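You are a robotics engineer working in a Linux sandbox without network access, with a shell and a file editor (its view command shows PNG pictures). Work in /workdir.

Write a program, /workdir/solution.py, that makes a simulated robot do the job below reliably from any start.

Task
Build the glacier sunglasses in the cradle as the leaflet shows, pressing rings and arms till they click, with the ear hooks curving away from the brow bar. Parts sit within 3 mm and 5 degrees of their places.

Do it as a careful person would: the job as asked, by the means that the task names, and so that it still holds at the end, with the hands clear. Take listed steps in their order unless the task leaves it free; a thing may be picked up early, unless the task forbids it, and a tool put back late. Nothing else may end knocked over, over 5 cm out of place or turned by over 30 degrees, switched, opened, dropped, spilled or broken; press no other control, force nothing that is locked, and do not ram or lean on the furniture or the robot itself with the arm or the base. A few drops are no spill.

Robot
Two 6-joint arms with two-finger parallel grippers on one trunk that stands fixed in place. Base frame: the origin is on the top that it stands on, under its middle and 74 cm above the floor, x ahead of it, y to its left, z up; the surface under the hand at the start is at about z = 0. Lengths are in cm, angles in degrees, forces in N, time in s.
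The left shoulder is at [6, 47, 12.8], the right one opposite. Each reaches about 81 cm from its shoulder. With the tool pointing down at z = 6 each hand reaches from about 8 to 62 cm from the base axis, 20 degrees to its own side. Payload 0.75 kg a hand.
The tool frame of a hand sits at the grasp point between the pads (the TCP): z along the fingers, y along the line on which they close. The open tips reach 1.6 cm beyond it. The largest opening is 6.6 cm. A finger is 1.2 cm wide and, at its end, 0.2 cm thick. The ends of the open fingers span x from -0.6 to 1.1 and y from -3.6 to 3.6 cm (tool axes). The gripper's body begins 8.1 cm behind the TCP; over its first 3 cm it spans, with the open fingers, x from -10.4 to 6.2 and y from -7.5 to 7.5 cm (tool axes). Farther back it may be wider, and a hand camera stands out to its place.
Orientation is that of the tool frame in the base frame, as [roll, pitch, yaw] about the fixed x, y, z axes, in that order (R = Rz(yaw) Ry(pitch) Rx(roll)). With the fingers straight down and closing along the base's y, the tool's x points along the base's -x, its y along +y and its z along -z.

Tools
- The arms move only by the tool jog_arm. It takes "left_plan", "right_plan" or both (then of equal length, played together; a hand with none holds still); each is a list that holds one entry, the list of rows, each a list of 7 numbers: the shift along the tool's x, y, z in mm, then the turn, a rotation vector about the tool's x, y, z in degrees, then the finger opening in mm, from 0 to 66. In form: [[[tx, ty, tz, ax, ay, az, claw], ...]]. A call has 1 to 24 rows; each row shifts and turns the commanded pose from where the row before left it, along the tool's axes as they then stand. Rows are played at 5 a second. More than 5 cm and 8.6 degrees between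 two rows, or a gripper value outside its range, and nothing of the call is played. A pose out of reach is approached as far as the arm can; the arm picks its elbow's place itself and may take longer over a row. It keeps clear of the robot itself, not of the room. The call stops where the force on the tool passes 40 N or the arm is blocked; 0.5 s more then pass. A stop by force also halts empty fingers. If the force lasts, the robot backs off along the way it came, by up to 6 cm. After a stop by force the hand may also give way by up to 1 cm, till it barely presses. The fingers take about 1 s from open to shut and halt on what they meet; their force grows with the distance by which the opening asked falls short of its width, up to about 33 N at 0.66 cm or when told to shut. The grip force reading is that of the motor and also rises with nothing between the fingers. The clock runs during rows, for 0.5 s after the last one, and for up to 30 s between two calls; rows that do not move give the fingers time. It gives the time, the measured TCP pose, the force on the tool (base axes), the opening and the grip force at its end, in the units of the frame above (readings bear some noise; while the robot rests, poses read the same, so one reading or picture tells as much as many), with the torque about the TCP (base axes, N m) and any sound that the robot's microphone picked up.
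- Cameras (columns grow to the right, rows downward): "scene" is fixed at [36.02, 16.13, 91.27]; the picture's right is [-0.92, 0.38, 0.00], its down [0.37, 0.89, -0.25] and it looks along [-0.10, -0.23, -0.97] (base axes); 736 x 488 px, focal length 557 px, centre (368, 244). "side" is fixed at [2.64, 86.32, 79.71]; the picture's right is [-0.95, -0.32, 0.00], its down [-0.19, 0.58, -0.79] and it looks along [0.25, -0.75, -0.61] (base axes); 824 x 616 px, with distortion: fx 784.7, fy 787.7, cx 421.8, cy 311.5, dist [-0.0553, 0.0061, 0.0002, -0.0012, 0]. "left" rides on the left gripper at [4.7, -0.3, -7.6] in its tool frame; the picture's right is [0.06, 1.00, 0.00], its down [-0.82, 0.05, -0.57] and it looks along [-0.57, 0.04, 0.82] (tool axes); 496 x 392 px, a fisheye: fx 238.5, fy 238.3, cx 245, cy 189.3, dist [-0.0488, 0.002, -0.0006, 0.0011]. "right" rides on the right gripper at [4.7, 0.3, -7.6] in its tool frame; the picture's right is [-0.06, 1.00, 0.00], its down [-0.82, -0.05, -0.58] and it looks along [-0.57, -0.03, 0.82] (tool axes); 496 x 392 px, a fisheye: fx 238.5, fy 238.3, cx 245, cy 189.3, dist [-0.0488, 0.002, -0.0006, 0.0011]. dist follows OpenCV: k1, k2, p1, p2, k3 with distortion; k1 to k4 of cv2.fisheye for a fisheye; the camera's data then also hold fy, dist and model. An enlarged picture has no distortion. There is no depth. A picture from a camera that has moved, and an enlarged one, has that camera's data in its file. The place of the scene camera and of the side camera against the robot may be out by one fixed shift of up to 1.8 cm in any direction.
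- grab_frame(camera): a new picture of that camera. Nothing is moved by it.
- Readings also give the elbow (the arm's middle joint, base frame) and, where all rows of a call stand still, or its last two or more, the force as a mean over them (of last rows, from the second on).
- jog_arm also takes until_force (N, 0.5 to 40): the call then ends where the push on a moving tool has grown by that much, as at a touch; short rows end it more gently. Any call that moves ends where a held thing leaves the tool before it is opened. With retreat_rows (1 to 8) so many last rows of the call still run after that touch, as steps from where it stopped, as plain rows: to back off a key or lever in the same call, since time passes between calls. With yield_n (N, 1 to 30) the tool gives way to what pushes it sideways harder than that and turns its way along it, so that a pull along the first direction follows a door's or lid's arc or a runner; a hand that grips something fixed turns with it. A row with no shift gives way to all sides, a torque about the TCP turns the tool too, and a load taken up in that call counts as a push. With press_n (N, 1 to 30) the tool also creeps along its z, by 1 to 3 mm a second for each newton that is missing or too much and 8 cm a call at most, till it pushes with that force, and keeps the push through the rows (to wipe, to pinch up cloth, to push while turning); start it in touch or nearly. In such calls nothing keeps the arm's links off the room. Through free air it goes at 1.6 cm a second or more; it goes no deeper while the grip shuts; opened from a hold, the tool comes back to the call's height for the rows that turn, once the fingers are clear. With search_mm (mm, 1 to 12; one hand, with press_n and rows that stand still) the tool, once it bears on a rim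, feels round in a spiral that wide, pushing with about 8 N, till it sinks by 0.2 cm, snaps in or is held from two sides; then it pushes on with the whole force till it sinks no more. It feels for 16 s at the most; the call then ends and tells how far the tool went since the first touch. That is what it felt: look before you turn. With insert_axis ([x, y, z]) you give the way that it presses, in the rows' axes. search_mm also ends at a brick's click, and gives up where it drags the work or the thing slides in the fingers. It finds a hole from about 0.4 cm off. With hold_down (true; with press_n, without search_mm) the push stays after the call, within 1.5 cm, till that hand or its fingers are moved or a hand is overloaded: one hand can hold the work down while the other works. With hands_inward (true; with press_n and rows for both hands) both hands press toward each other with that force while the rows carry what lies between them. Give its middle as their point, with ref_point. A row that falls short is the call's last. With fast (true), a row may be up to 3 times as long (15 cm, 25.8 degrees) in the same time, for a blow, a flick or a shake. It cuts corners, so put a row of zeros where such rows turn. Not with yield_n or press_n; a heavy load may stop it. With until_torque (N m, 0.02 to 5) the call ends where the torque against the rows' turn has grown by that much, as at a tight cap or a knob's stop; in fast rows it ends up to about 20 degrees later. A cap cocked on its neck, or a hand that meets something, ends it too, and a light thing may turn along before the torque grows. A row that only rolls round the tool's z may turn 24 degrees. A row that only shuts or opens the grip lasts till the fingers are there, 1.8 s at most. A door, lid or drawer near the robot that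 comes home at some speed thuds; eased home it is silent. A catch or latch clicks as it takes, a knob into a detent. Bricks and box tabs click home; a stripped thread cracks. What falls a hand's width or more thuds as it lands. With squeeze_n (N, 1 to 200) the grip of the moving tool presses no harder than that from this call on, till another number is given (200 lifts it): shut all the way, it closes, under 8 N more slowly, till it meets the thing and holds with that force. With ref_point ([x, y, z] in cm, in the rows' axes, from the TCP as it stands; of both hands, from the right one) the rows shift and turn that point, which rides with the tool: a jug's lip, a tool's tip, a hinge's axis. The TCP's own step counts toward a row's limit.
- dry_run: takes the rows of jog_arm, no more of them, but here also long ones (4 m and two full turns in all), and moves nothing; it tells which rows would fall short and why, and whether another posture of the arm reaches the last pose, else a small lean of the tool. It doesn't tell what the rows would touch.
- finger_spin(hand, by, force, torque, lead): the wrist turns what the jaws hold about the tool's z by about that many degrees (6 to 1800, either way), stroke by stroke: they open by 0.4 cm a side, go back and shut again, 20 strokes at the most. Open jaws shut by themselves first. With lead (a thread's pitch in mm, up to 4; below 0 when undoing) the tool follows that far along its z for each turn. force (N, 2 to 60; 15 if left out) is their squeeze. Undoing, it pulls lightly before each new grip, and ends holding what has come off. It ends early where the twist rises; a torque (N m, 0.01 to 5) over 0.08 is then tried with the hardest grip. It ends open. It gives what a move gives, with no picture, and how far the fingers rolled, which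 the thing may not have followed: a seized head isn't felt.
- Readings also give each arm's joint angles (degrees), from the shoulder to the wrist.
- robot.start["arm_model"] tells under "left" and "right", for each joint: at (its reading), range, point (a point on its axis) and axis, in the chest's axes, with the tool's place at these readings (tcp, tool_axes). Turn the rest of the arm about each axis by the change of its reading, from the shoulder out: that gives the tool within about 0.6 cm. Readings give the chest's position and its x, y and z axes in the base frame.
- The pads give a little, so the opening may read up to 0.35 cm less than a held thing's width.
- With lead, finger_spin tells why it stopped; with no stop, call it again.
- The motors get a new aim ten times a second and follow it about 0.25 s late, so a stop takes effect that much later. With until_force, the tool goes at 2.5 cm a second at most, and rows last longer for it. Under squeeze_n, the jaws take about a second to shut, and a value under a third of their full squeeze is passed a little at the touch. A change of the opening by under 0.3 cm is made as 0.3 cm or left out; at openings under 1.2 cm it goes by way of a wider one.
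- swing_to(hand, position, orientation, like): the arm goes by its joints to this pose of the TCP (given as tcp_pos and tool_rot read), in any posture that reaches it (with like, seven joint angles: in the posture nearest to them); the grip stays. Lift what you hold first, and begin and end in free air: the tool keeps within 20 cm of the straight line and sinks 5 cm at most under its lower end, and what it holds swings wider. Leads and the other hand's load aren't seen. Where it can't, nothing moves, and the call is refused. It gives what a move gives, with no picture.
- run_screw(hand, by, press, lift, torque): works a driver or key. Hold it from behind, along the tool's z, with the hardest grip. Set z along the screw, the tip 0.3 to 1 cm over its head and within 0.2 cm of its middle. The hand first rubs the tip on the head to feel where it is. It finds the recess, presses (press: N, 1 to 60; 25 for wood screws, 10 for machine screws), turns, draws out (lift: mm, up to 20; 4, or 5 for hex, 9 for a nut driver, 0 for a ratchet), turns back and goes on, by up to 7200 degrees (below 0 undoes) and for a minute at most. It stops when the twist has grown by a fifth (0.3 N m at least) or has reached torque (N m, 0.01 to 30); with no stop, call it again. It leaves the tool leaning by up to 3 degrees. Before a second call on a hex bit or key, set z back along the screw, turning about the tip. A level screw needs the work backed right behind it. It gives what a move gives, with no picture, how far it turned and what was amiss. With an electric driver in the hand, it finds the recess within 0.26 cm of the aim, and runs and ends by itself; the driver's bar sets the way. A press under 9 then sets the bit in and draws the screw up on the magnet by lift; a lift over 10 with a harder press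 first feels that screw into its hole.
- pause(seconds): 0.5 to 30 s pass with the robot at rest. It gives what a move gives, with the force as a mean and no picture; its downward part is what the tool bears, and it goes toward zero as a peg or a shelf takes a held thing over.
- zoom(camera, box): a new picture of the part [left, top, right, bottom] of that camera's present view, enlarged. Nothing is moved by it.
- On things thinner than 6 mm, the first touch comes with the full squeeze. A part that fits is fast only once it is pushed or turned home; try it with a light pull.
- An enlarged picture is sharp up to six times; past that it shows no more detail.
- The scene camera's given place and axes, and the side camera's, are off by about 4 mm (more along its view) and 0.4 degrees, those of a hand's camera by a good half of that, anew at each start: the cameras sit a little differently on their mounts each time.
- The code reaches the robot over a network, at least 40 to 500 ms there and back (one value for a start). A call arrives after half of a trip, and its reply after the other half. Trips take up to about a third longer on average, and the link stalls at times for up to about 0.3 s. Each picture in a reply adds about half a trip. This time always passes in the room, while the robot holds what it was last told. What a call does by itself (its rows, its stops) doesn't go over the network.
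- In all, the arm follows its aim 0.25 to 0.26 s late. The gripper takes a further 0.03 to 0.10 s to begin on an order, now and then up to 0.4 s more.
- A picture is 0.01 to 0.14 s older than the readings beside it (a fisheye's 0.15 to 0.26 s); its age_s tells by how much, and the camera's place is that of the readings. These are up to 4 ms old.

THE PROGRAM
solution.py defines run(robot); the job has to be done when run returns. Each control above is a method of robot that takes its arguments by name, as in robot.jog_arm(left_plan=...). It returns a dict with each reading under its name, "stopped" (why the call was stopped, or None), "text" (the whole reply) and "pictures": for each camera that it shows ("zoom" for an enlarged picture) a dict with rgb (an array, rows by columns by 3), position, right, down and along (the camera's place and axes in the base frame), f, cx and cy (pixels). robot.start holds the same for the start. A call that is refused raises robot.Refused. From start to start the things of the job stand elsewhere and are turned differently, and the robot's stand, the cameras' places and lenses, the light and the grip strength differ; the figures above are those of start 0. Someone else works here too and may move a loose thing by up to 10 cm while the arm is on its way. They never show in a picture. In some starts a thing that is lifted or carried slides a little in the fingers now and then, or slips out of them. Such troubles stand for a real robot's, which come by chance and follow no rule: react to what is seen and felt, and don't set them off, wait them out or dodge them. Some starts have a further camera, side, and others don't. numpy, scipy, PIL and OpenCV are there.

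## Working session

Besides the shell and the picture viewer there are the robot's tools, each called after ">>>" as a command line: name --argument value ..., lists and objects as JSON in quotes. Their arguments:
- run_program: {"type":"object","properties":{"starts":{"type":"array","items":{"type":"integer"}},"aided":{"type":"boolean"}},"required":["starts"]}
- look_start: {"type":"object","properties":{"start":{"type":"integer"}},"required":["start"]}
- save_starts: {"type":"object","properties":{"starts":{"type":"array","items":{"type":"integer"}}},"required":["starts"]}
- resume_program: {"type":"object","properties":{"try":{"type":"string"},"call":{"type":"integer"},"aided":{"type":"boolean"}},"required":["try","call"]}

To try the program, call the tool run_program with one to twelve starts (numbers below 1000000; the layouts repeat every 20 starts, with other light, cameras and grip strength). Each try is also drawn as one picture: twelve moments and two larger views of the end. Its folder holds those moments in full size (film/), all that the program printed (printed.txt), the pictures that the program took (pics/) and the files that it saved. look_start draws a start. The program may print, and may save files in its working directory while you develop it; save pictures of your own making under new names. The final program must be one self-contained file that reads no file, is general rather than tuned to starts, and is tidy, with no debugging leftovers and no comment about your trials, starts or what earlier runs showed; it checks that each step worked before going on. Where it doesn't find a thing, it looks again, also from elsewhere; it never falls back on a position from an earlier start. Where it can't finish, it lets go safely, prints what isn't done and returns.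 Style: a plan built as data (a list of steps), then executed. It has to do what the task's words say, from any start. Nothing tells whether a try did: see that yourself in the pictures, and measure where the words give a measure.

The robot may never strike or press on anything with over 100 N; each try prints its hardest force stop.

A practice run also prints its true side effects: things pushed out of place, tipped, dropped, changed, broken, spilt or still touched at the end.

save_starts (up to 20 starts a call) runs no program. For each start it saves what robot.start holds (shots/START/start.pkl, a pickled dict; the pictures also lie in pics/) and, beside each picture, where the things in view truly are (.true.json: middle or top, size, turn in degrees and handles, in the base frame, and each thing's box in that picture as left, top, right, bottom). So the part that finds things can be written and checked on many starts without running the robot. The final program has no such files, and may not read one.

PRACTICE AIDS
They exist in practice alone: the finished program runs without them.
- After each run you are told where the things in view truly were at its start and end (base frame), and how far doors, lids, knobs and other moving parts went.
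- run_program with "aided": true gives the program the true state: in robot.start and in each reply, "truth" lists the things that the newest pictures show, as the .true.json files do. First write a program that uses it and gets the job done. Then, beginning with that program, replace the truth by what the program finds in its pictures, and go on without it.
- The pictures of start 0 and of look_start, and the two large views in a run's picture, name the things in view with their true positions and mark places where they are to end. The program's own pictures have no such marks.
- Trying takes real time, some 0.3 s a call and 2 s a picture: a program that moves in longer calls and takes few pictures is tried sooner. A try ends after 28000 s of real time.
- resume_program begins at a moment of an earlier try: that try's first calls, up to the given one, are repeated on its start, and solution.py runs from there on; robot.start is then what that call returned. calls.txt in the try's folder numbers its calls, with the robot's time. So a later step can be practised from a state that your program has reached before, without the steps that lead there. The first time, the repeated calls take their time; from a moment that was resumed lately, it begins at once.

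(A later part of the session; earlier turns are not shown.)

>>> run_program --starts '[0,10,3,7]' --aided true

```text
start 0: the program ran to its end; ended at 1335 s after 808 calls; force stops 0; side effects: gl shield1 is still touched; picture: runs/014_start0/film.png
truly, at the start (base frame, cm): glacier frame middle [41.5, 16.2, 2.1], turned -90.0 degrees; dark lens middle [31.0, 21.2, 1.9], turned -90.0 degrees; side shield middle [40.8, -8.0, 2.1], turned -126.0 degrees; ear hook middle [41.1, -20.3, 3.7], turned -90.0 degrees; dark lens middle [31.0, 12.2, 1.9], turned -90.0 degrees; side shield middle [38.8, -12.8, 2.1], turned 121.0 degrees; ear hook middle [41.1, -24.8, 3.7], turned -90.0 degrees; lens ring middle [31.0, -13.8, 1.9], turned -90.0 degrees; temple arm middle [42.7, 2.8, 6.4], turned -90.0 degrees; lens ring middle [31.0, -22.8, 1.9], turned -90.0 degrees; temple arm middle [42.7, -3.2, 6.4], turned -90.0 degrees; frame cradle middle [33.0, -0.3, 1.9], turned -90.0 degrees; small parts board middle [35.5, -0.3, 1.7], turned -90.0 degrees; glacier sunglasses leaflet middle [59.2, 1.2, 13.3], turned -93.0 degrees
truly, at the end (base frame, cm): glacier frame middle [33.6, -3.8, 3.6], turned -91.0 degrees; dark lens middle [31.0, 21.1, 1.9], turned -90.0 degrees; side shield middle [34.4, 3.4, 5.4], turned -87.0 degrees; ear hook middle [41.0, -20.4, 3.7], turned -90.0 degrees; dark lens middle [31.0, 12.1, 1.9], turned -90.0 degrees; side shield middle [33.6, -10.9, 16.9], turned -53.0 degrees; ear hook middle [41.0, -24.9, 3.7], turned -90.0 degrees; lens ring middle [30.9, -13.9, 1.9], turned -90.0 degrees; temple arm middle [34.2, 3.5, 8.8], turned -87.0 degrees; lens ring middle [30.9, -22.9, 1.9], turned -90.0 degrees; temple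 arm middle [33.9, -10.5, 9.6], turned -92.0 degrees; frame cradle middle [33.0, -0.4, 1.9], turned -90.0 degrees; small parts board middle [35.4, -0.4, 1.7], turned -90.0 degrees; glacier sunglasses leaflet middle [59.2, 1.2, 13.3], turned -93.0 degrees; purple t-shirt middle [38.3, 58.3, 4.8], its own corners (two of the hem, then the upper outer ends) [[37.4, 67.7, 0.8], [40.1, 57.3, 0.6], [25.3, 66.4, 1.6], [44.2, 65.2, 0.5]], the middle of its top edge [35.0, 47.3, 0.9], 12% lying open; laundry tray middle [36.0, 57.5, 2.5], turned 180.0 degrees
right arm: there is no free way for the left hand
right arm: there is no free way for the left hand
left shield: there is no free way for the right hand
right shield: the shield sticks
right shield: a pose is out of reach
right shield: the arm is not where it was
right shield: the shield does not come into line
right shield: the shield sticks
right shield: the shield does not come into line
Giving up: the right shield could not be fitted. Not done: right shield, left hook, right hook.

start 10: the program ran to its end; ended at 994 s after 564 calls; force stops 0; side effects: gl shield0 is still touched; picture: runs/014_start10/film.png
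truly, at the start (base frame, cm): glacier frame middle [41.5, 16.2, 2.1], turned -90.0 degrees; dark lens middle [31.0, 21.2, 1.9], turned -90.0 degrees; side shield middle [39.4, -11.1, 2.1], turned 178.0 degrees; ear hook middle [41.1, -20.3, 3.7], turned -90.0 degrees; dark lens middle [31.0, 12.2, 1.9], turned -90.0 degrees; side shield middle [44.8, -16.8, 2.1], turned -12.0 degrees; ear hook middle [41.1, -24.8, 3.7], turned -90.0 degrees; lens ring middle [31.0, -13.8, 1.9], turned -90.0 degrees; temple arm middle [42.7, 2.8, 6.4], turned -90.0 degrees; lens ring middle [31.0, -22.8, 1.9], turned -90.0 degrees; temple arm middle [42.7, -3.2, 6.4], turned -90.0 degrees; frame cradle middle [33.0, -0.3, 1.9], turned -90.0 degrees; small parts board middle [35.5, -0.3, 1.7], turned -90.0 degrees; glacier sunglasses leaflet middle [59.0, 4.5, 13.3], turned -89.0 degrees
truly, at the end (base frame, cm): glacier frame middle [19.9, -1.1, 0.8], turned -94.0 degrees; dark lens middle [30.9, 21.2, 1.9], turned -90.0 degrees; side shield middle [21.1, 6.0, 2.7], turned 89.0 degrees; ear hook middle [41.0, -20.3, 3.7], turned -90.0 degrees; dark lens middle [30.9, 12.2, 1.9], turned -90.0 degrees; side shield middle [44.7, -16.8, 2.1], turned -12.0 degrees; ear hook middle [41.0, -24.8, 3.7], turned -90.0 degrees; lens ring middle [30.9, -13.8, 1.9], turned -90.0 degrees; temple arm middle [21.2, 6.1, 6.1], turned -90.0 degrees; lens ring middle [30.9, -22.8, 1.9], turned -90.0 degrees; temple arm middle [20.3, -8.0, 6.5], turned -96.0 degrees; frame cradle middle [32.9, -0.3, 1.9], turned -90.0 degrees; small parts board middle [35.4, -0.3, 1.7], turned -90.0 degrees; purple t-shirt middle [38.2, 58.3, 4.8], its own corners (two of the hem, then the upper outer ends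) [[37.4, 67.7, 0.8], [40.1, 57.3, 0.6], [25.3, 66.4, 1.6], [44.2, 65.3, 0.5]], the middle of its top edge [35.0, 47.3, 0.9], 12% lying open; laundry tray middle [36.0, 57.5, 2.5], turned -180.0 degrees; glacier sunglasses leaflet middle [59.0, 4.5, 13.3], turned -89.0 degrees
frame: the frame slipped out of the left hand
left shield: the shield sticks
left shield: a pose is out of reach
left shield: something holds the right hand up
left shield: the shield is not where it was
left shield: something holds the right hand up
left shield: something holds the right hand up
Giving up: the left shield could not be fitted. Not done: left shield, right shield, left hook, right hook.

start 3: the program ran to its end; ended at 1896 s after 926 calls; force stops 0; side effects: none; picture: runs/014_start3/film.png
truly, at the start (base frame, cm): glacier frame middle [38.8, 26.2, 2.0], turned 90.0 degrees; dark lens middle [31.0, 26.2, 1.9], turned -90.0 degrees; side shield middle [47.6, 11.3, 0.5], turned -39.0 degrees; ear hook middle [41.1, -15.3, 3.7], turned -90.0 degrees; dark lens middle [31.0, 17.2, 1.9], turned -90.0 degrees; side shield middle [44.7, -2.8, 2.1], turned -26.0 degrees; ear hook middle [41.1, -19.8, 3.7], turned -90.0 degrees; lens ring middle [31.0, -8.8, 1.9], turned -90.0 degrees; temple arm middle [42.7, 7.8, 6.4], turned -90.0 degrees; lens ring middle [31.0, -17.8, 1.9], turned -90.0 degrees; temple arm middle [42.7, 1.8, 6.4], turned -90.0 degrees; frame cradle middle [33.0, 4.7, 1.9], turned -90.0 degrees; small parts board middle [35.5, 4.7, 1.7], turned -90.0 degrees; glacier sunglasses leaflet middle [59.4, 7.7, 13.3], turned -91.0 degrees; purple t-shirt middle [38.3, 63.3, 4.8], its own corners (two of the hem, then the upper outer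 ends) [[37.4, 72.7, 0.8], [40.1, 62.3, 0.6], [25.3, 71.4, 1.6], [44.2, 70.2, 0.5]], the middle of its top edge [35.0, 52.3, 0.9], 12% lying open; laundry tray middle [36.0, 62.5, 2.5], turned 180.0 degrees
truly, at the end (base frame, cm): glacier frame middle [32.8, 4.7, 3.2], turned -89.0 degrees; dark lens middle [30.8, 26.3, 1.9], turned -90.0 degrees; side shield middle [33.8, -2.3, 5.3], turned 91.0 degrees; ear hook middle [32.8, -2.4, 14.8], turned -86.0 degrees; dark lens middle [30.8, 17.3, 1.9], turned -90.0 degrees; side shield middle [33.4, 11.7, 5.3], turned -88.0 degrees; ear hook middle [32.4, 11.7, 14.8], turned -88.0 degrees; lens ring middle [30.8, -8.7, 1.9], turned -90.0 degrees; temple arm middle [33.4, 11.8, 8.8], turned -87.0 degrees; lens ring middle [30.9, -17.7, 1.9], turned -90.0 degrees; temple arm middle [33.8, -2.3, 8.8], turned -87.0 degrees; orange cloth middle [35.6, -52.7, 2.0], its own corners [[30.0, -47.7, 0.1], [26.5, -54.2, 0.8], [45.3, -55.9, 0.1], [40.4, -43.5, 0.1]], 23% lying open; frame cradle middle [32.9, 4.8, 1.9], turned -90.0 degrees; purple t-shirt middle [38.3, 63.3, 4.8], its own corners (two of the hem, then the upper outer ends) [[37.4, 72.7, 0.8], [40.1, 62.3, 0.6], [25.3, 71.4, 1.6], [44.2, 70.2, 0.5]], the middle of its top edge [35.0, 52.3, 0.9], 12% lying open; small parts board middle [35.3, 4.8, 1.7], turned -90.0 degrees; laundry tray middle [36.0, 62.5, 2.5], turned 180.0 degrees
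left hook: the hook does not go down
left hook: the hook does not go down
left hook: the hook does not go down

start 7: the program ran to its end; ended at 2828 s after 1510 calls; force stops 0; side effects: none; picture: runs/014_start7/film.png
truly, at the start (base frame, cm): glacier frame middle [38.5, 18.7, 2.1], turned -56.0 degrees; dark lens middle [31.0, 21.2, 1.9], turned -90.0 degrees; side shield middle [47.5, -12.5, 0.6], turned 60.0 degrees; ear hook middle [41.1, -20.3, 3.7], turned -90.0 degrees; dark lens middle [31.0, 12.2, 1.9], turned -90.0 degrees; side shield middle [43.6, 5.5, 2.1], turned -105.0 degrees; ear hook middle [41.1, -24.8, 3.7], turned -90.0 degrees; lens ring middle [31.0, -13.8, 1.9], turned -90.0 degrees; temple arm middle [42.7, 2.8, 6.4], turned -90.0 degrees; lens ring middle [31.0, -22.8, 1.9], turned -90.0 degrees; temple arm middle [42.7, -3.2, 6.4], turned -90.0 degrees; frame cradle middle [33.0, -0.3, 1.9], turned -90.0 degrees; small parts board middle [35.5, -0.3, 1.7], turned -90.0 degrees; glacier sunglasses leaflet middle [59.5, -0.9, 13.3], turned -92.0 degrees; orange cloth middle [35.6, -57.7, 2.0], its own corners [[30.0, -52.7, 0.1], [26.5, -59.2, 0.8], [45.3, -60.9, 0.1], [40.4, -48.5, 0.1]], 23% lying open
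truly, at the end (base frame, cm): glacier frame middle [32.9, -0.5, 3.2], turned -89.0 degrees; dark lens middle [30.6, 21.3, 1.9], turned -89.0 degrees; side shield middle [33.8, -7.6, 5.3], turned 87.0 degrees; ear hook middle [41.0, -20.4, 3.7], turned -90.0 degrees; dark lens middle [30.9, 12.1, 1.9], turned -90.0 degrees; side shield middle [33.7, 6.5, 5.3], turned -85.0 degrees; ear hook middle [41.0, -24.9, 3.7], turned -90.0 degrees; lens ring middle [30.9, -13.9, 1.9], turned -90.0 degrees; temple arm middle [33.6, 6.5, 8.8], turned -85.0 degrees; lens ring middle [30.9, -22.9, 1.9], turned -90.0 degrees; temple arm middle [33.8, -7.6, 8.8], turned -93.0 degrees; frame cradle middle [33.0, -0.4, 1.9], turned -90.0 degrees; orange cloth middle [35.6, -57.7, 2.0], its own corners [[30.0, -52.7, 0.1], [26.5, -59.2, 0.8], [45.3, -60.9, 0.1], [40.4, -48.5, 0.1]], 23% lying open; purple t-shirt middle [38.3, 58.3, 4.8], its own corners (two of the hem, then the upper outer ends) [[37.4, 67.7, 0.8], [40.1, 57.3, 0.6], [25.3, 66.4, 1.6], [44.2, 65.2, 0.5]], the middle of its top edge [35.0, 47.3, 0.9], 12% lying open; small parts board middle [35.4, -0.4, 1.7], turned -90.0 degrees; laundry tray middle [36.0, 57.5, 2.5], turned 180.0 degrees
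right shield: there is no free way for the left hand
right shield: the shield is not in its place
right shield: a shield is not to be found
right shield: a shield is not to be found
right shield: a shield is not to be found
right shield: a shield is not to be found
Giving up: the right shield could not be fitted. Not done: right shield, left hook, right hook.
```

View /workdir/runs/014_start3/film.png

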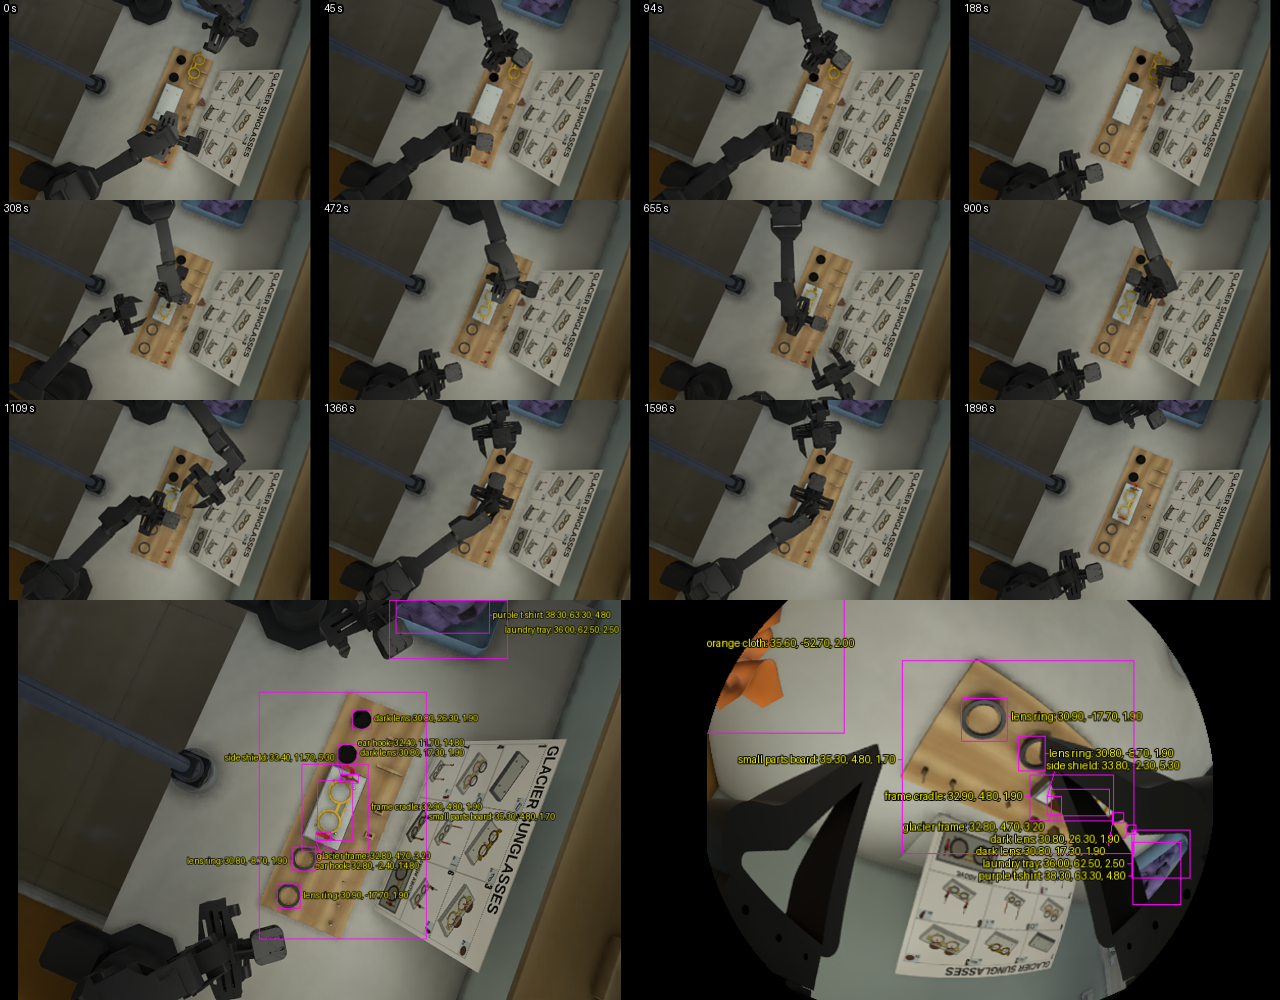

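```bash
cd /workdir && grep -v "look@\|cand" runs/014_start3/dev.txt | cut -c1-190 | sed -n 1,200p
```

```text
search@30 frame
examine@37 frame [ 5.63 21.2   1.88]
 =examine@54 True [5.78 21.45 1.45 | -0.6 -12.6 -179.2] TRUE [ 5.8 21.5  2. ] yaw 180.0 tilt 8 MINE [ 5.78 21.53  2.05]
search@54 shield
examine@62 shield [11.58 -7.63  2.11]
 =examine@78 True [11.73 -7.51 0.65 | 0.1 -0.4 64.1] TRUE [11.7 -7.5  2.1] yaw 64.0 tilt 0 MINE [11.73 -7.52  2.15]
search@78 shield
examine@85 shield [14.3   6.94  0.67]
 =examine@101 True [13.21 6.94 0.46 | 76.1 57.5 59.2] TRUE [14.6  6.6  0.5] yaw 51.0 tilt 90 MINE [14.66  6.55  0.47]
#### frame @101 t=188
 =first_leg@101 frame 1.8 left w5.5/0 goal
grip@101 frame [5.79 21.47 1.47 | -0.7 -11.6 -179.2]
 =behold@106 frame [5.81 21.44 1.47 | 0.8 -12.2 -179.1] TRUE [ 5.8 21.5  2. ] yaw 180.0 tilt 8 MINE [ 5.81 21.52  2.06]
 =behold@113 frame [5.82 21.49 1.44 | 1.2 -12.3 -179.1] TRUE [ 5.8 21.5  2. ] yaw 180.0 tilt 8 MINE [ 5.81 21.57  2.04]
 =sink@115 0.33 lead -0.06 F[ 2. -1.  5.] w6.58 clicks 0
 =grip@117 [0.05 -0.13 0.14 | 0.1 -0.1 0.2] F[-3.  2.  2.] w5.43 clicks 0
 =behold@125 frame [3.67 -0.03 1.42 | 126.0 -126.4 -3.6] TRUE [ 5.8 21.4  3.9] yaw 181.0 tilt 6 MINE [ 5.86 21.55  3.99]
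 =behold@130 frame [3.67 -0.03 1.42 | 125.8 -126.5 -3.0] TRUE [ 0.4 -0.1  6.9] yaw 0.0 tilt 0 MINE [ 0.43 -0.08  7.03]
 =behold@139 frame [3.67 -0.03 1.47 | 126.5 -127.1 -3.9] TRUE [-0.1  0.   4.9] yaw 0.0 tilt 1 MINE [-0.07 -0.02  4.95]
 =behold@151 frame [3.66 -0.04 1.51 | 126.6 -127.1 -3.8] TRUE [0. 0. 4.] yaw 0.0 tilt 0 MINE [-0.01  0.01  4.01]
 =line_up@151 2 [-0.01 0.01 0.81 | 0.2 -0.1 0.0]
 =sink@156 1.21 lead 0.42 F[-0.  1.  7.] w5.43 clicks 0
 =touch_down@156 0.42 [-0.01 -0.03 -0.01 | 0.0 -0.3 -0.0] F[-0.  1.  7.] w5.43 clicks 0
let_go@157 left
 =behold@168 frame [-0.01 -0.05 2.63 | 0.2 -0.3 -0.1] TRUE [0.  0.  3.2] yaw 0.0 tilt 0 MINE [-0.01 -0.05  3.23]
DONE frame [-0.01 -0.05 2.63 | 0.2 -0.3 -0.1] TRUE [0.  0.  3.2] yaw 0.0 tilt 0 MINE [-0.01 -0.05  3.23]
#### left arm @168 t=323
 =first_leg@168 arm 0.0 left w0.4/0 goal
 =first_leg@168 arm 0.3 left w0.4/15 goal
 =first_leg@168 arm 0.0 left w0.4/0 goal
grip@170 arm [9.68 2.99 0.63 | -1.4 0.2 0.4]
 =behold@177 arm [9.68 3.00 0.63 | -1.2 0.2 0.5] TRUE [9.7 3.1 6.4] yaw 0.0 tilt 1 MINE [9.7  3.12 6.38]
 =behold@183 arm [9.68 2.99 0.66 | -1.3 0.2 -0.1] TRUE [9.7 3.1 6.4] yaw 0.0 tilt 1 MINE [9.7  3.12 6.41]
 =sink@187 0.22 lead -0.01 F[-1.  2.  4.] w1.79 clicks 0
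 =grip@189 [0.01 -0.04 0.03 | 0.0 0.3 -0.0] F[ 3. -4.  6.] w0.34 clicks 0
 =behold@201 arm [-0.16 0.02 4.87 | -3.5 176.4 -0.5] TRUE [9.9 2.9 9.9] yaw 0.0 tilt 2 MINE [ 9.71  2.95 10.06]
 =behold@205 arm [-0.22 0.00 4.83 | -3.2 175.5 -0.5] TRUE [ 1.3  7.  11.7] yaw 3.0 tilt 3 MINE [ 1.14  6.98 11.95]
 =behold@215 arm [-0.11 -0.00 4.87 | -3.2 176.9 -0.3] TRUE [ 0.9  7.  10.9] yaw 2.0 tilt 3 MINE [ 0.79  7.08 11.13]
 =behold@223 arm [-0.12 -0.01 4.90 | -3.7 177.5 -0.1] TRUE [0.9 7.  9.7] yaw 2.0 tilt 3 MINE [0.86 7.01 9.87]
 =line_up@223 2 [-0.03 -0.02 1.05 | -0.2 0.5 -0.3]
 =sink@229 1.45 lead 0.49 F[ 3. -3. 14.] w0.34 clicks 1
 =touch_down@229 0.49 [0.07 -0.09 0.03 | -0.4 0.3 -0.3] F[ 3. -3. 14.] w0.34 clicks 1
let_go@230 left
 =behold@241 arm [0.81 7.05 0.45 | 0.0 -0.4 1.0] TRUE [0.9 7.  8.8] yaw 2.0 tilt 0 MINE [0.89 6.97 8.85]
DONE left arm [0.81 7.05 0.45 | 0.0 -0.4 1.0] TRUE [0.9 7.  8.8] yaw 2.0 tilt 0 MINE [0.89 6.97 8.85]
#### right arm @241 t=460
 =first_leg@241 arm 0.3 left w0.4/15 goal
grip@243 arm [9.75 -3.03 0.61 | -1.4 -0.1 -0.4]
 =behold@250 arm [9.75 -3.02 0.64 | -1.2 -0.0 -1.0] TRUE [ 9.7 -2.8  6.4] yaw 0.0 tilt 1 MINE [ 9.75 -2.9   6.38]
 =behold@257 arm [9.76 -3.02 0.67 | -1.2 -0.1 -2.2] TRUE [ 9.7 -2.8  6.4] yaw 0.0 tilt 1 MINE [ 9.75 -2.9   6.42]
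 =sink@262 0.19 lead 0.37 F[ 2. -3.  3.] w1.82 clicks 1
 =grip@265 [-0.18 -0.03 -0.07 | 0.2 -0.3 -0.3] F[-4.  4.  1.] w0.34 clicks 1
 =behold@277 arm [1.09 0.00 4.96 | 2.1 -167.9 -0.1] TRUE [ 9.8 -3.  10.2] yaw -2.0 tilt 2 MINE [ 9.86 -3.   10.25]
 =behold@281 arm [0.99 0.00 4.99 | 2.6 -169.0 -0.1] TRUE [ 0.9 -7.1 12.4] yaw 1.0 tilt 3 MINE [ 0.81 -7.13 12.45]
 =behold@291 arm [1.30 -0.02 4.92 | 2.4 -166.3 -0.4] TRUE [ 0.8 -7.1 11.1] yaw 2.0 tilt 4 MINE [ 0.72 -7.16 11.17]
 =behold@300 arm [1.36 -0.02 4.91 | 2.4 -165.5 -0.4] TRUE [ 0.8 -7.2  9.8] yaw 1.0 tilt 2 MINE [ 0.74 -7.23  9.86]
 =behold@312 arm [1.32 -0.02 4.92 | 2.6 -165.2 -0.5] TRUE [ 0.9 -7.2 10.2] yaw 2.0 tilt 1 MINE [ 0.87 -7.32 10.18]
 =behold@321 arm [1.35 -0.02 4.90 | 2.7 -164.6 -0.6] TRUE [ 0.7 -7.  10. ] yaw 2.0 tilt 1 MINE [ 0.75 -7.15 10.03]
 =behold@333 arm [1.35 -0.02 4.90 | 2.6 -164.4 -0.6] TRUE [ 0.6 -7.  10.1] yaw 2.0 tilt 0 MINE [ 0.69 -7.13 10.21]
 =line_up@333 2 [-0.06 -0.04 1.39 | -0.2 0.2 -0.1]
 =sink@340 1.79 lead 0.43 F[ 2. -7.  9.] w0.34 clicks 1
 =touch_down@340 0.43 [0.06 -0.14 0.07 | -0.6 -0.0 -0.0] F[ 2. -7.  9.] w0.34 clicks 1
 =press@341 0.19 F[  4. -11.  12.] w0.34 clicks 2
let_go@342 left
 =behold@353 arm [0.79 -7.09 0.43 | -0.3 0.3 1.5] TRUE [ 0.8 -7.2  8.8] yaw 1.0 tilt 0 MINE [ 0.81 -7.22  8.79]
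DONE right arm [0.79 -7.09 0.43 | -0.3 0.3 1.5] TRUE [ 0.8 -7.2  8.8] yaw 1.0 tilt 0 MINE [ 0.81 -7.22  8.79]
#### left shield @353 t=705
 =first_leg@353 shield 1.8 left w0.9/28 goal
 =first_leg@353 shield 12.7 left nipw1.4/90 meet w0.9/0
 =first_leg@353 shield 1.8 left w0.9/28 goal
grip@357 shield [11.77 -7.54 0.58 | -0.9 -0.7 64.3]
 =behold@364 shield [11.76 -7.54 0.56 | -0.8 -0.4 64.2] TRUE [11.7 -7.5  2.1] yaw 64.0 tilt 0 MINE [11.74 -7.53  2.06]
 =behold@376 shield [11.74 -7.53 0.64 | -0.5 -0.4 64.1] TRUE [11.7 -7.5  2.1] yaw 64.0 tilt 0 MINE [11.72 -7.52  2.14]
 =sink@382 0.22 lead -0.01 F[ 6. -4.  2.] w2.13 clicks 2
 =grip@384 [0.03 0.05 0.32 | -0.3 -0.3 -0.3] F[ 17. -15.   4.] w0.87 clicks 2
 =behold@390 shield [1.12 -0.02 2.70 | -174.7 -0.2 43.4] TRUE [11.8 -7.6  4.2] yaw 65.0 tilt 0 MINE [11.78 -7.62  4.23]
 =behold@395 shield [1.12 -0.02 2.68 | -174.8 0.0 42.6] TRUE [ 1.1  6.9 17.9] yaw 1.0 tilt 2 MINE [ 1.2   6.97 18.08]
 =behold@403 shield [1.11 -0.01 2.71 | 174.6 -0.4 -43.2] TRUE [ 0.9  7.  17.3] yaw 1.0 tilt 0 MINE [ 0.95  7.09 17.38]
 =behold@415 shield [1.11 -0.01 2.72 | 174.7 -0.4 -43.3] TRUE [ 0.9  6.9 16.2] yaw 0.0 tilt 0 MINE [ 0.95  6.98 16.34]
 =line_up@415 2 [0.00 0.02 10.97 | 0.2 -0.3 0.4]
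 =sink@422 2.50 lead 0.24 F[ 2. -2.  3.] w0.87 clicks 2
 =behold@425 shield [1.12 -0.02 2.71 | -174.7 0.1 43.3] TRUE [ 0.9  6.9 13.6] yaw 0.0 tilt 0 MINE [ 0.96  6.95 13.71]
 =sink@430 2.50 lead 0.33 F[ 3. -2.  4.] w0.87 clicks 2
 =behold@433 shield [1.12 -0.02 2.70 | -174.6 0.1 43.1] TRUE [ 0.8  6.9 11.1] yaw 0.0 tilt 1 MINE [ 0.92  6.96 11.15]
 =sink@437 2.50 lead 0.03 F[ 2. -2.  5.] w0.87 clicks 2
 =behold@440 shield [1.12 -0.02 2.69 | -174.6 0.1 43.0] TRUE [0.8 7.  8.5] yaw 0.0 tilt 0 MINE [0.88 6.97 8.64]
 =sink@444 2.44 lead 0.15 F[ 2. -1.  3.] w0.87 clicks 2
 =behold@447 shield [1.12 -0.03 2.71 | -174.3 -0.3 43.8] TRUE [0.8 6.9 6.1] yaw 0.0 tilt 1 MINE [0.91 6.93 6.16]
 =sink@452 1.17 lead 0.41 F[ 5. -3. 13.] w0.87 clicks 2
 =touch_down@452 0.41 [-0.04 -0.00 -0.07 | -0.3 -0.9 0.4] F[ 5. -3. 13.] w0.87 clicks 2
let_go@453 left
 =behold@463 shield [0.03 -0.00 0.77 | 0.3 -0.9 0.5] TRUE [0.8 6.9 5.3] yaw 0.0 tilt 0 MINE [0.92 6.93 5.37]
DONE left shield [0.03 -0.00 0.77 | 0.3 -0.9 0.5] TRUE [0.8 6.9 5.3] yaw 0.0 tilt 0 MINE [0.92 6.93 5.37]
#### right shield @463 t=950
 =first_leg@463 shield 8.9 left nipw1.4/90 meet w0.9/28
grip@463 shield [13.32 6.86 0.42 | 75.8 57.0 59.3]
 =behold@469 shield [13.37 6.85 0.43 | 75.4 56.7 58.6] TRUE [14.7  6.5  0.5] yaw 51.0 tilt 90 MINE [14.81  6.45  0.46]
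 =behold@477 shield [13.38 6.84 0.44 | 75.0 56.8 58.7] TRUE [14.7  6.5  0.5] yaw 51.0 tilt 90 MINE [14.82  6.45  0.48]
 =sink@482 0.60 lead 0.31 F[ 4. -5. 11.] w2.58 clicks 2
 =grip@485 [0.12 -0.00 0.11 | -0.4 0.7 0.1] F[ 8. -9. 10.] w1.37 clicks 2
 =behold@496 shield [-0.70 -0.01 1.60 | -69.1 68.1 -70.4] TRUE [14.9  6.3  3.1] yaw 248.0 tilt 89 MINE [14.99  6.3   3.05]
pass_on@496 left
 =behold@505 shield [-0.70 -0.00 1.59 | -68.7 67.7 -70.8] TRUE [-12.5  -1.2  16.2] yaw 180.0 tilt 52 MINE [-12.63  -0.98  16.25]
grip@505 shield [-13.33 -0.03 15.32 | 44.7 26.7 10.5]
 =behold@510 shield [-0.67 -0.00 1.71 | -68.2 68.6 -70.4] TRUE [-12.5  -1.1  16.1] yaw 180.0 tilt 52 MINE [-12.64  -1.    16.11]
 =behold@516 shield [-0.65 0.05 1.73 | -68.5 68.9 -70.1] TRUE [-12.6  -1.1  16.1] yaw 180.0 tilt 52 MINE [-12.69  -0.99  16.11]
 =sink@519 0.15 lead 0.40 F[-1. -3.  2.] w2.10 clicks 2
 =grip@522 [-0.12 0.02 -0.04 | -0.2 0.0 0.1] F[-1. -4. -1.] w0.87 clicks 2
let_go@522 left
 =behold@529 shield [1.29 -0.02 3.02 | -0.7 -152.3 -0.3] TRUE [-12.6  -1.   16.1] yaw 181.0 tilt 52 MINE [-12.7   -0.84  16.21]
 =first_leg@529 shield 0.4 right w0.9/28 goal
 =behold@537 shield [1.31 -0.00 3.04 | -0.2 -152.0 -0.2] TRUE [ 1.  -7.4 19.2] yaw 181.0 tilt 2 MINE [ 0.85 -7.41 19.58]
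 =behold@545 shield [1.32 0.00 3.26 | -0.3 -154.0 0.2] TRUE [ 0.9 -7.  17.3] yaw 181.0 tilt 3 MINE [ 0.82 -7.05 17.53]
 =behold@557 shield [1.36 0.00 3.28 | -0.1 -154.4 0.3] TRUE [ 0.8 -7.2 16.2] yaw 181.0 tilt 1 MINE [ 0.69 -7.22 16.37]
 =behold@563 shield [1.36 0.01 3.29 | -0.2 -154.6 0.6] TRUE [ 0.8 -7.2 16.4] yaw 181.0 tilt 0 MINE [ 0.65 -7.15 16.6 ]
 =line_up@563 2 [0.01 0.00 11.17 | 0.1 -0.1 -0.0]
 =sink@571 2.50 lead 0.45 F[0. 2. 4.] w0.87 clicks 2
 =behold@574 shield [1.36 0.01 3.30 | -0.1 -155.0 0.7] TRUE [ 0.8 -7.2 13.6] yaw 181.0 tilt 1 MINE [ 0.7  -7.18 13.77]
 =sink@578 2.50 lead 0.20 F[0. 0. 4.] w0.87 clicks 2
 =behold@581 shield [1.36 0.02 3.27 | -0.1 -155.0 0.9] TRUE [ 0.9 -7.2 11.1] yaw 181.0 tilt 1 MINE [ 0.74 -7.19 11.24]
 =sink@585 2.50 lead 0.07 F[0. 1. 4.] w0.87 clicks 2
 =behold@588 shield [1.36 0.01 3.27 | -0.3 -155.3 0.7] TRUE [ 0.9 -7.   8.5] yaw 181.0 tilt 1 MINE [ 0.8  -7.11  8.64]
 =sink@592 2.42 lead 0.07 F[-1.  1.  3.] w0.87 clicks 2
 =behold@595 shield [1.36 0.02 3.26 | -0.1 -155.2 0.9] TRUE [ 1.  -7.   6.1] yaw 181.0 tilt 1 MINE [ 0.87 -7.08  6.19]
 =sink@600 1.17 lead 0.42 F[ 1.  4. 10.] w0.87 clicks 2
 =touch_down@600 0.42 [0.21 0.15 -0.06 | 1.0 -1.2 -2.7] F[ 1.  4. 10.] w0.87 clicks 2
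let_go@601 right
 =behold@612 shield [0.05 0.06 0.81 | 0.3 -0.2 -2.4] TRUE [ 1.1 -6.9  5.3] yaw 182.0 tilt 0 MINE [ 0.96 -6.87  5.47]
DONE right shield [0.05 0.06 0.81 | 0.3 -0.2 -2.4] TRUE [ 1.1 -6.9  5.3] yaw 182.0 tilt 0 MINE [ 0.96 -6.87  5.47]
#### left hook @612 t=1243
 =first_leg@612 NONE
 =first_leg@612 hook 1.6 right w0.9/40 goal
 =first_leg@612 hook 1.6 right w0.9/40 goal
grip@612 hook [9.11 -24.52 1.49 | 0.3 -1.8 0.1]
 =behold@619 hook [9.17 -24.57 1.51 | 0.3 -2.6 -0.2] TRUE [  8.2 -24.5   3.7] yaw 0.0 tilt 3 MINE [  8.19 -24.58   3.67]
 =behold@625 hook [9.17 -24.62 1.53 | -0.1 -2.7 -0.0] TRUE [  8.2 -24.5   3.7] yaw 0.0 tilt 3 MINE [  8.19 -24.62   3.69]
 =sink@629 0.35 lead -0.08 F[-5. -2.  4.] w2.07 clicks 2
 =grip@631 [-0.04 -0.05 0.05 | 0.1 0.0 -0.2] F[-7. -4.  3.] w0.84 clicks 2
 =behold@639 hook [0.95 0.04 2.04 | 103.6 -102.7 -36.4] TRUE [  8.2 -24.3   5.8] yaw 0.0 tilt 3 MINE [  8.27 -24.6    5.83]
 =behold@644 hook [0.94 0.03 2.06 | 103.4 -102.2 -37.0] TRUE [-0.3  7.2 19.8] yaw 1.0 tilt 3 MINE [-0.24  7.15 19.81]
 =behold@655 hook [0.92 0.04 2.12 | 103.1 -101.3 -37.3] TRUE [-0.2  7.3 18.4] yaw 1.0 tilt 1 MINE [-0.18  7.35 18.48]
 =behold@667 hook [0.92 0.03 2.15 | 103.1 -101.3 -37.7] TRUE [-0.3  7.1 17.4] yaw 1.0 tilt 1 MINE [-0.22  7.17 17.48]
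 =line_up@667 2 [0.03 0.03 2.49 | 0.1 -0.4 0.1]
 =sink@675 2.89 lead 0.44 F[-4. -4.  0.] w0.84 clicks 2
 =touch_down@675 0.44 [0.09 -0.01 0.93 | 0.3 -0.5 -0.4] F[-4. -4.  0.] w0.84 clicks 2
PRINT 676 left hook: the hook does not go down
recover@676 hook
 =first_leg@685 hook 0.1 right w0.8/42 goal
 =behold@691 hook [0.92 0.03 2.14 | 103.0 -101.3 -38.0] TRUE [-0.3  7.  19.7] yaw 2.0 tilt 1 MINE [-0.26  7.03 19.73]
 =behold@702 hook [0.92 0.03 2.15 | 102.8 -101.1 -38.5] TRUE [-0.3  7.1 18.2] yaw 2.0 tilt 1 MINE [-0.26  7.19 18.27]
 =behold@714 hook [0.92 0.02 2.15 | 102.2 -101.0 -39.1] TRUE [-0.3  7.  17.4] yaw 2.0 tilt 1 MINE [-0.27  7.12 17.48]
 =behold@723 hook [0.92 0.02 2.17 | 102.6 -100.9 -39.0] TRUE [-0.3  7.  17.1] yaw 1.0 tilt 1 MINE [-0.17  7.06 17.1 ]
 =line_up@723 2 [0.02 -0.02 2.10 | 0.3 0.0 -0.4]
 =sink@729 2.50 lead 0.65 F[1. 1. 4.] w0.84 clicks 2
 =touch_down@729 0.65 [-0.01 0.03 1.26 | 0.7 -0.2 -0.3] F[1. 1. 4.] w0.84 clicks 2
PRINT 730 left hook: the hook does not go down
recover@730 hook
 =first_leg@740 hook 0.1 right w0.8/43 goal
 =behold@748 hook [0.93 0.02 2.14 | 102.6 -100.7 -39.3] TRUE [-0.2  6.8 19.8] yaw 2.0 tilt 1 MINE [-0.04  6.87 19.83]
 =behold@758 hook [0.92 0.02 2.17 | 102.3 -100.9 -39.1] TRUE [-0.5  7.  18.1] yaw 2.0 tilt 1 MINE [-0.4   7.12 18.12]
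 =behold@768 hook [0.91 0.02 2.18 | 101.9 -101.0 -39.2] TRUE [-0.4  7.  17.2] yaw 2.0 tilt 1 MINE [-0.34  7.05 17.26]
 =line_up@768 2 [0.01 -0.01 2.29 | 0.1 -0.1 0.5]
 =sink@771 2.69 lead 0.42 F[3. 6. 2.] w0.84 clicks 2
 =touch_down@771 0.42 [0.04 0.05 1.97 | 0.4 -0.2 0.4] F[3. 6. 2.] w0.84 clicks 2
PRINT 772 left hook: the hook does not go down
recover@772 hook
 =first_leg@780 hook 0.1 right w0.8/43 goal
 =behold@786 hook [0.93 0.02 2.13 | 101.6 -100.9 -39.8] TRUE [-0.4  6.8 19.6] yaw 1.0 tilt 1 MINE [-0.29  6.92 19.69]
 =behold@796 hook [0.92 0.02 2.15 | 101.8 -100.8 -39.9] TRUE [-0.4  7.1 18.5] yaw 1.0 tilt 1 MINE [-0.36  7.19 18.56]
 =behold@802 hook [0.92 0.02 2.17 | 101.9 -100.6 -40.0] TRUE [-0.4  6.9 17.1] yaw 2.0 tilt 1 MINE [-0.34  7.06 17.11]
 =line_up@802 2 [-0.00 -0.02 2.14 | 0.2 -0.2 -0.4]
 =sink@813 2.54 lead 0.46 F[2. 4. 6.] w0.84 clicks 2
 =touch_down@813 0.46 [-0.02 0.10 -0.13 | 1.2 -0.3 -0.4] F[2. 4. 6.] w0.84 clicks 2
let_go@814 right
 =behold@824 hook [0.03 0.02 9.61 | 0.4 -0.7 -1.0] TRUE [-0.4  7.  14.8] yaw 2.0 tilt 1 MINE [-0.32  7.03 14.87]
DONE left hook [0.03 0.02 9.61 | 0.4 -0.7 -1.0] TRUE [-0.4  7.  14.8] yaw 2.0 tilt 1 MINE [-0.32  7.03 14.87]
#### right hook @824 t=1667
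 =first_leg@824 hook 0.0 right w0.7/0 goal
grip@826 hook [9.14 -20.05 1.49 | -0.1 -2.5 0.2]
 =behold@832 hook [9.19 -20.03 1.55 | 0.7 -3.5 -0.5] TRUE [  8.1 -20.    3.7] yaw 0.0 tilt 3 MINE [  8.18 -20.05   3.69]
 =behold@839 hook [9.20 -20.06 1.59 | 0.9 -3.7 -0.7] TRUE [  8.1 -20.    3.7] yaw 0.0 tilt 3 MINE [  8.18 -20.08   3.74]
 =sink@845 0.26 lead 0.09 F[0. 1. 4.] w1.85 clicks 2
 =grip@847 [-0.00 0.01 0.06 | 0.0 0.2 0.0] F[-3. -2.  6.] w0.62 clicks 2
 =behold@856 hook [0.09 0.01 2.37 | -0.1 -179.4 -0.1] TRUE [  8.2 -19.9   5.6] yaw -1.0 tilt 3 MINE [  8.26 -19.99   5.6 ]
 =behold@861 hook [0.16 -0.03 2.42 | 0.2 -179.1 -0.7] TRUE [ 0.  -7.  19.8] yaw 4.0 tilt 1 MINE [-0.05 -7.04 20.06]
 =behold@870 hook [0.08 -0.03 2.50 | -0.2 -179.8 -0.9] TRUE [ 0.1 -7.1 18.1] yaw 5.0 tilt 1 MINE [ 0.1  -7.2  18.29]
 =behold@882 hook [0.05 -0.03 2.51 | 0.1 179.9 0.8] TRUE [ 0.  -7.2 17.2] yaw 4.0 tilt 0 MINE [-0.04 -7.32 17.41]
 =behold@894 hook [0.04 -0.02 2.53 | 0.2 179.8 0.6] TRUE [ 0.1 -7.1 17. ] yaw 4.0 tilt 1 MINE [ 0.05 -7.19 17.14]
 =behold@901 hook [0.04 -0.03 2.54 | -0.0 179.9 0.7] TRUE [ 0.  -7.2 17. ] yaw 4.0 tilt 1 MINE [-0.04 -7.29 17.16]
 =line_up@901 2 [-0.03 -0.03 2.19 | 0.1 0.0 -0.1]
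 =sink@912 2.59 lead 0.57 F[ 8. 13.  9.] w0.62 clicks 2
 =touch_down@912 0.57 [0.00 0.03 0.01 | 0.8 -0.5 -0.2] F[ 8. 13.  9.] w0.62 clicks 2
let_go@913 right
 =behold@922 hook [0.07 0.08 9.67 | 2.6 -2.8 -0.4] TRUE [-0.1 -7.2 14.8] yaw 4.0 tilt 4 MINE [-0.07 -7.33 14.85]
DONE right hook [0.07 0.08 9.67 | 2.6 -2.8 -0.4] TRUE [-0.1 -7.2 14.8] yaw 4.0 tilt 4 MINE [-0.07 -7.33 14.85]
```

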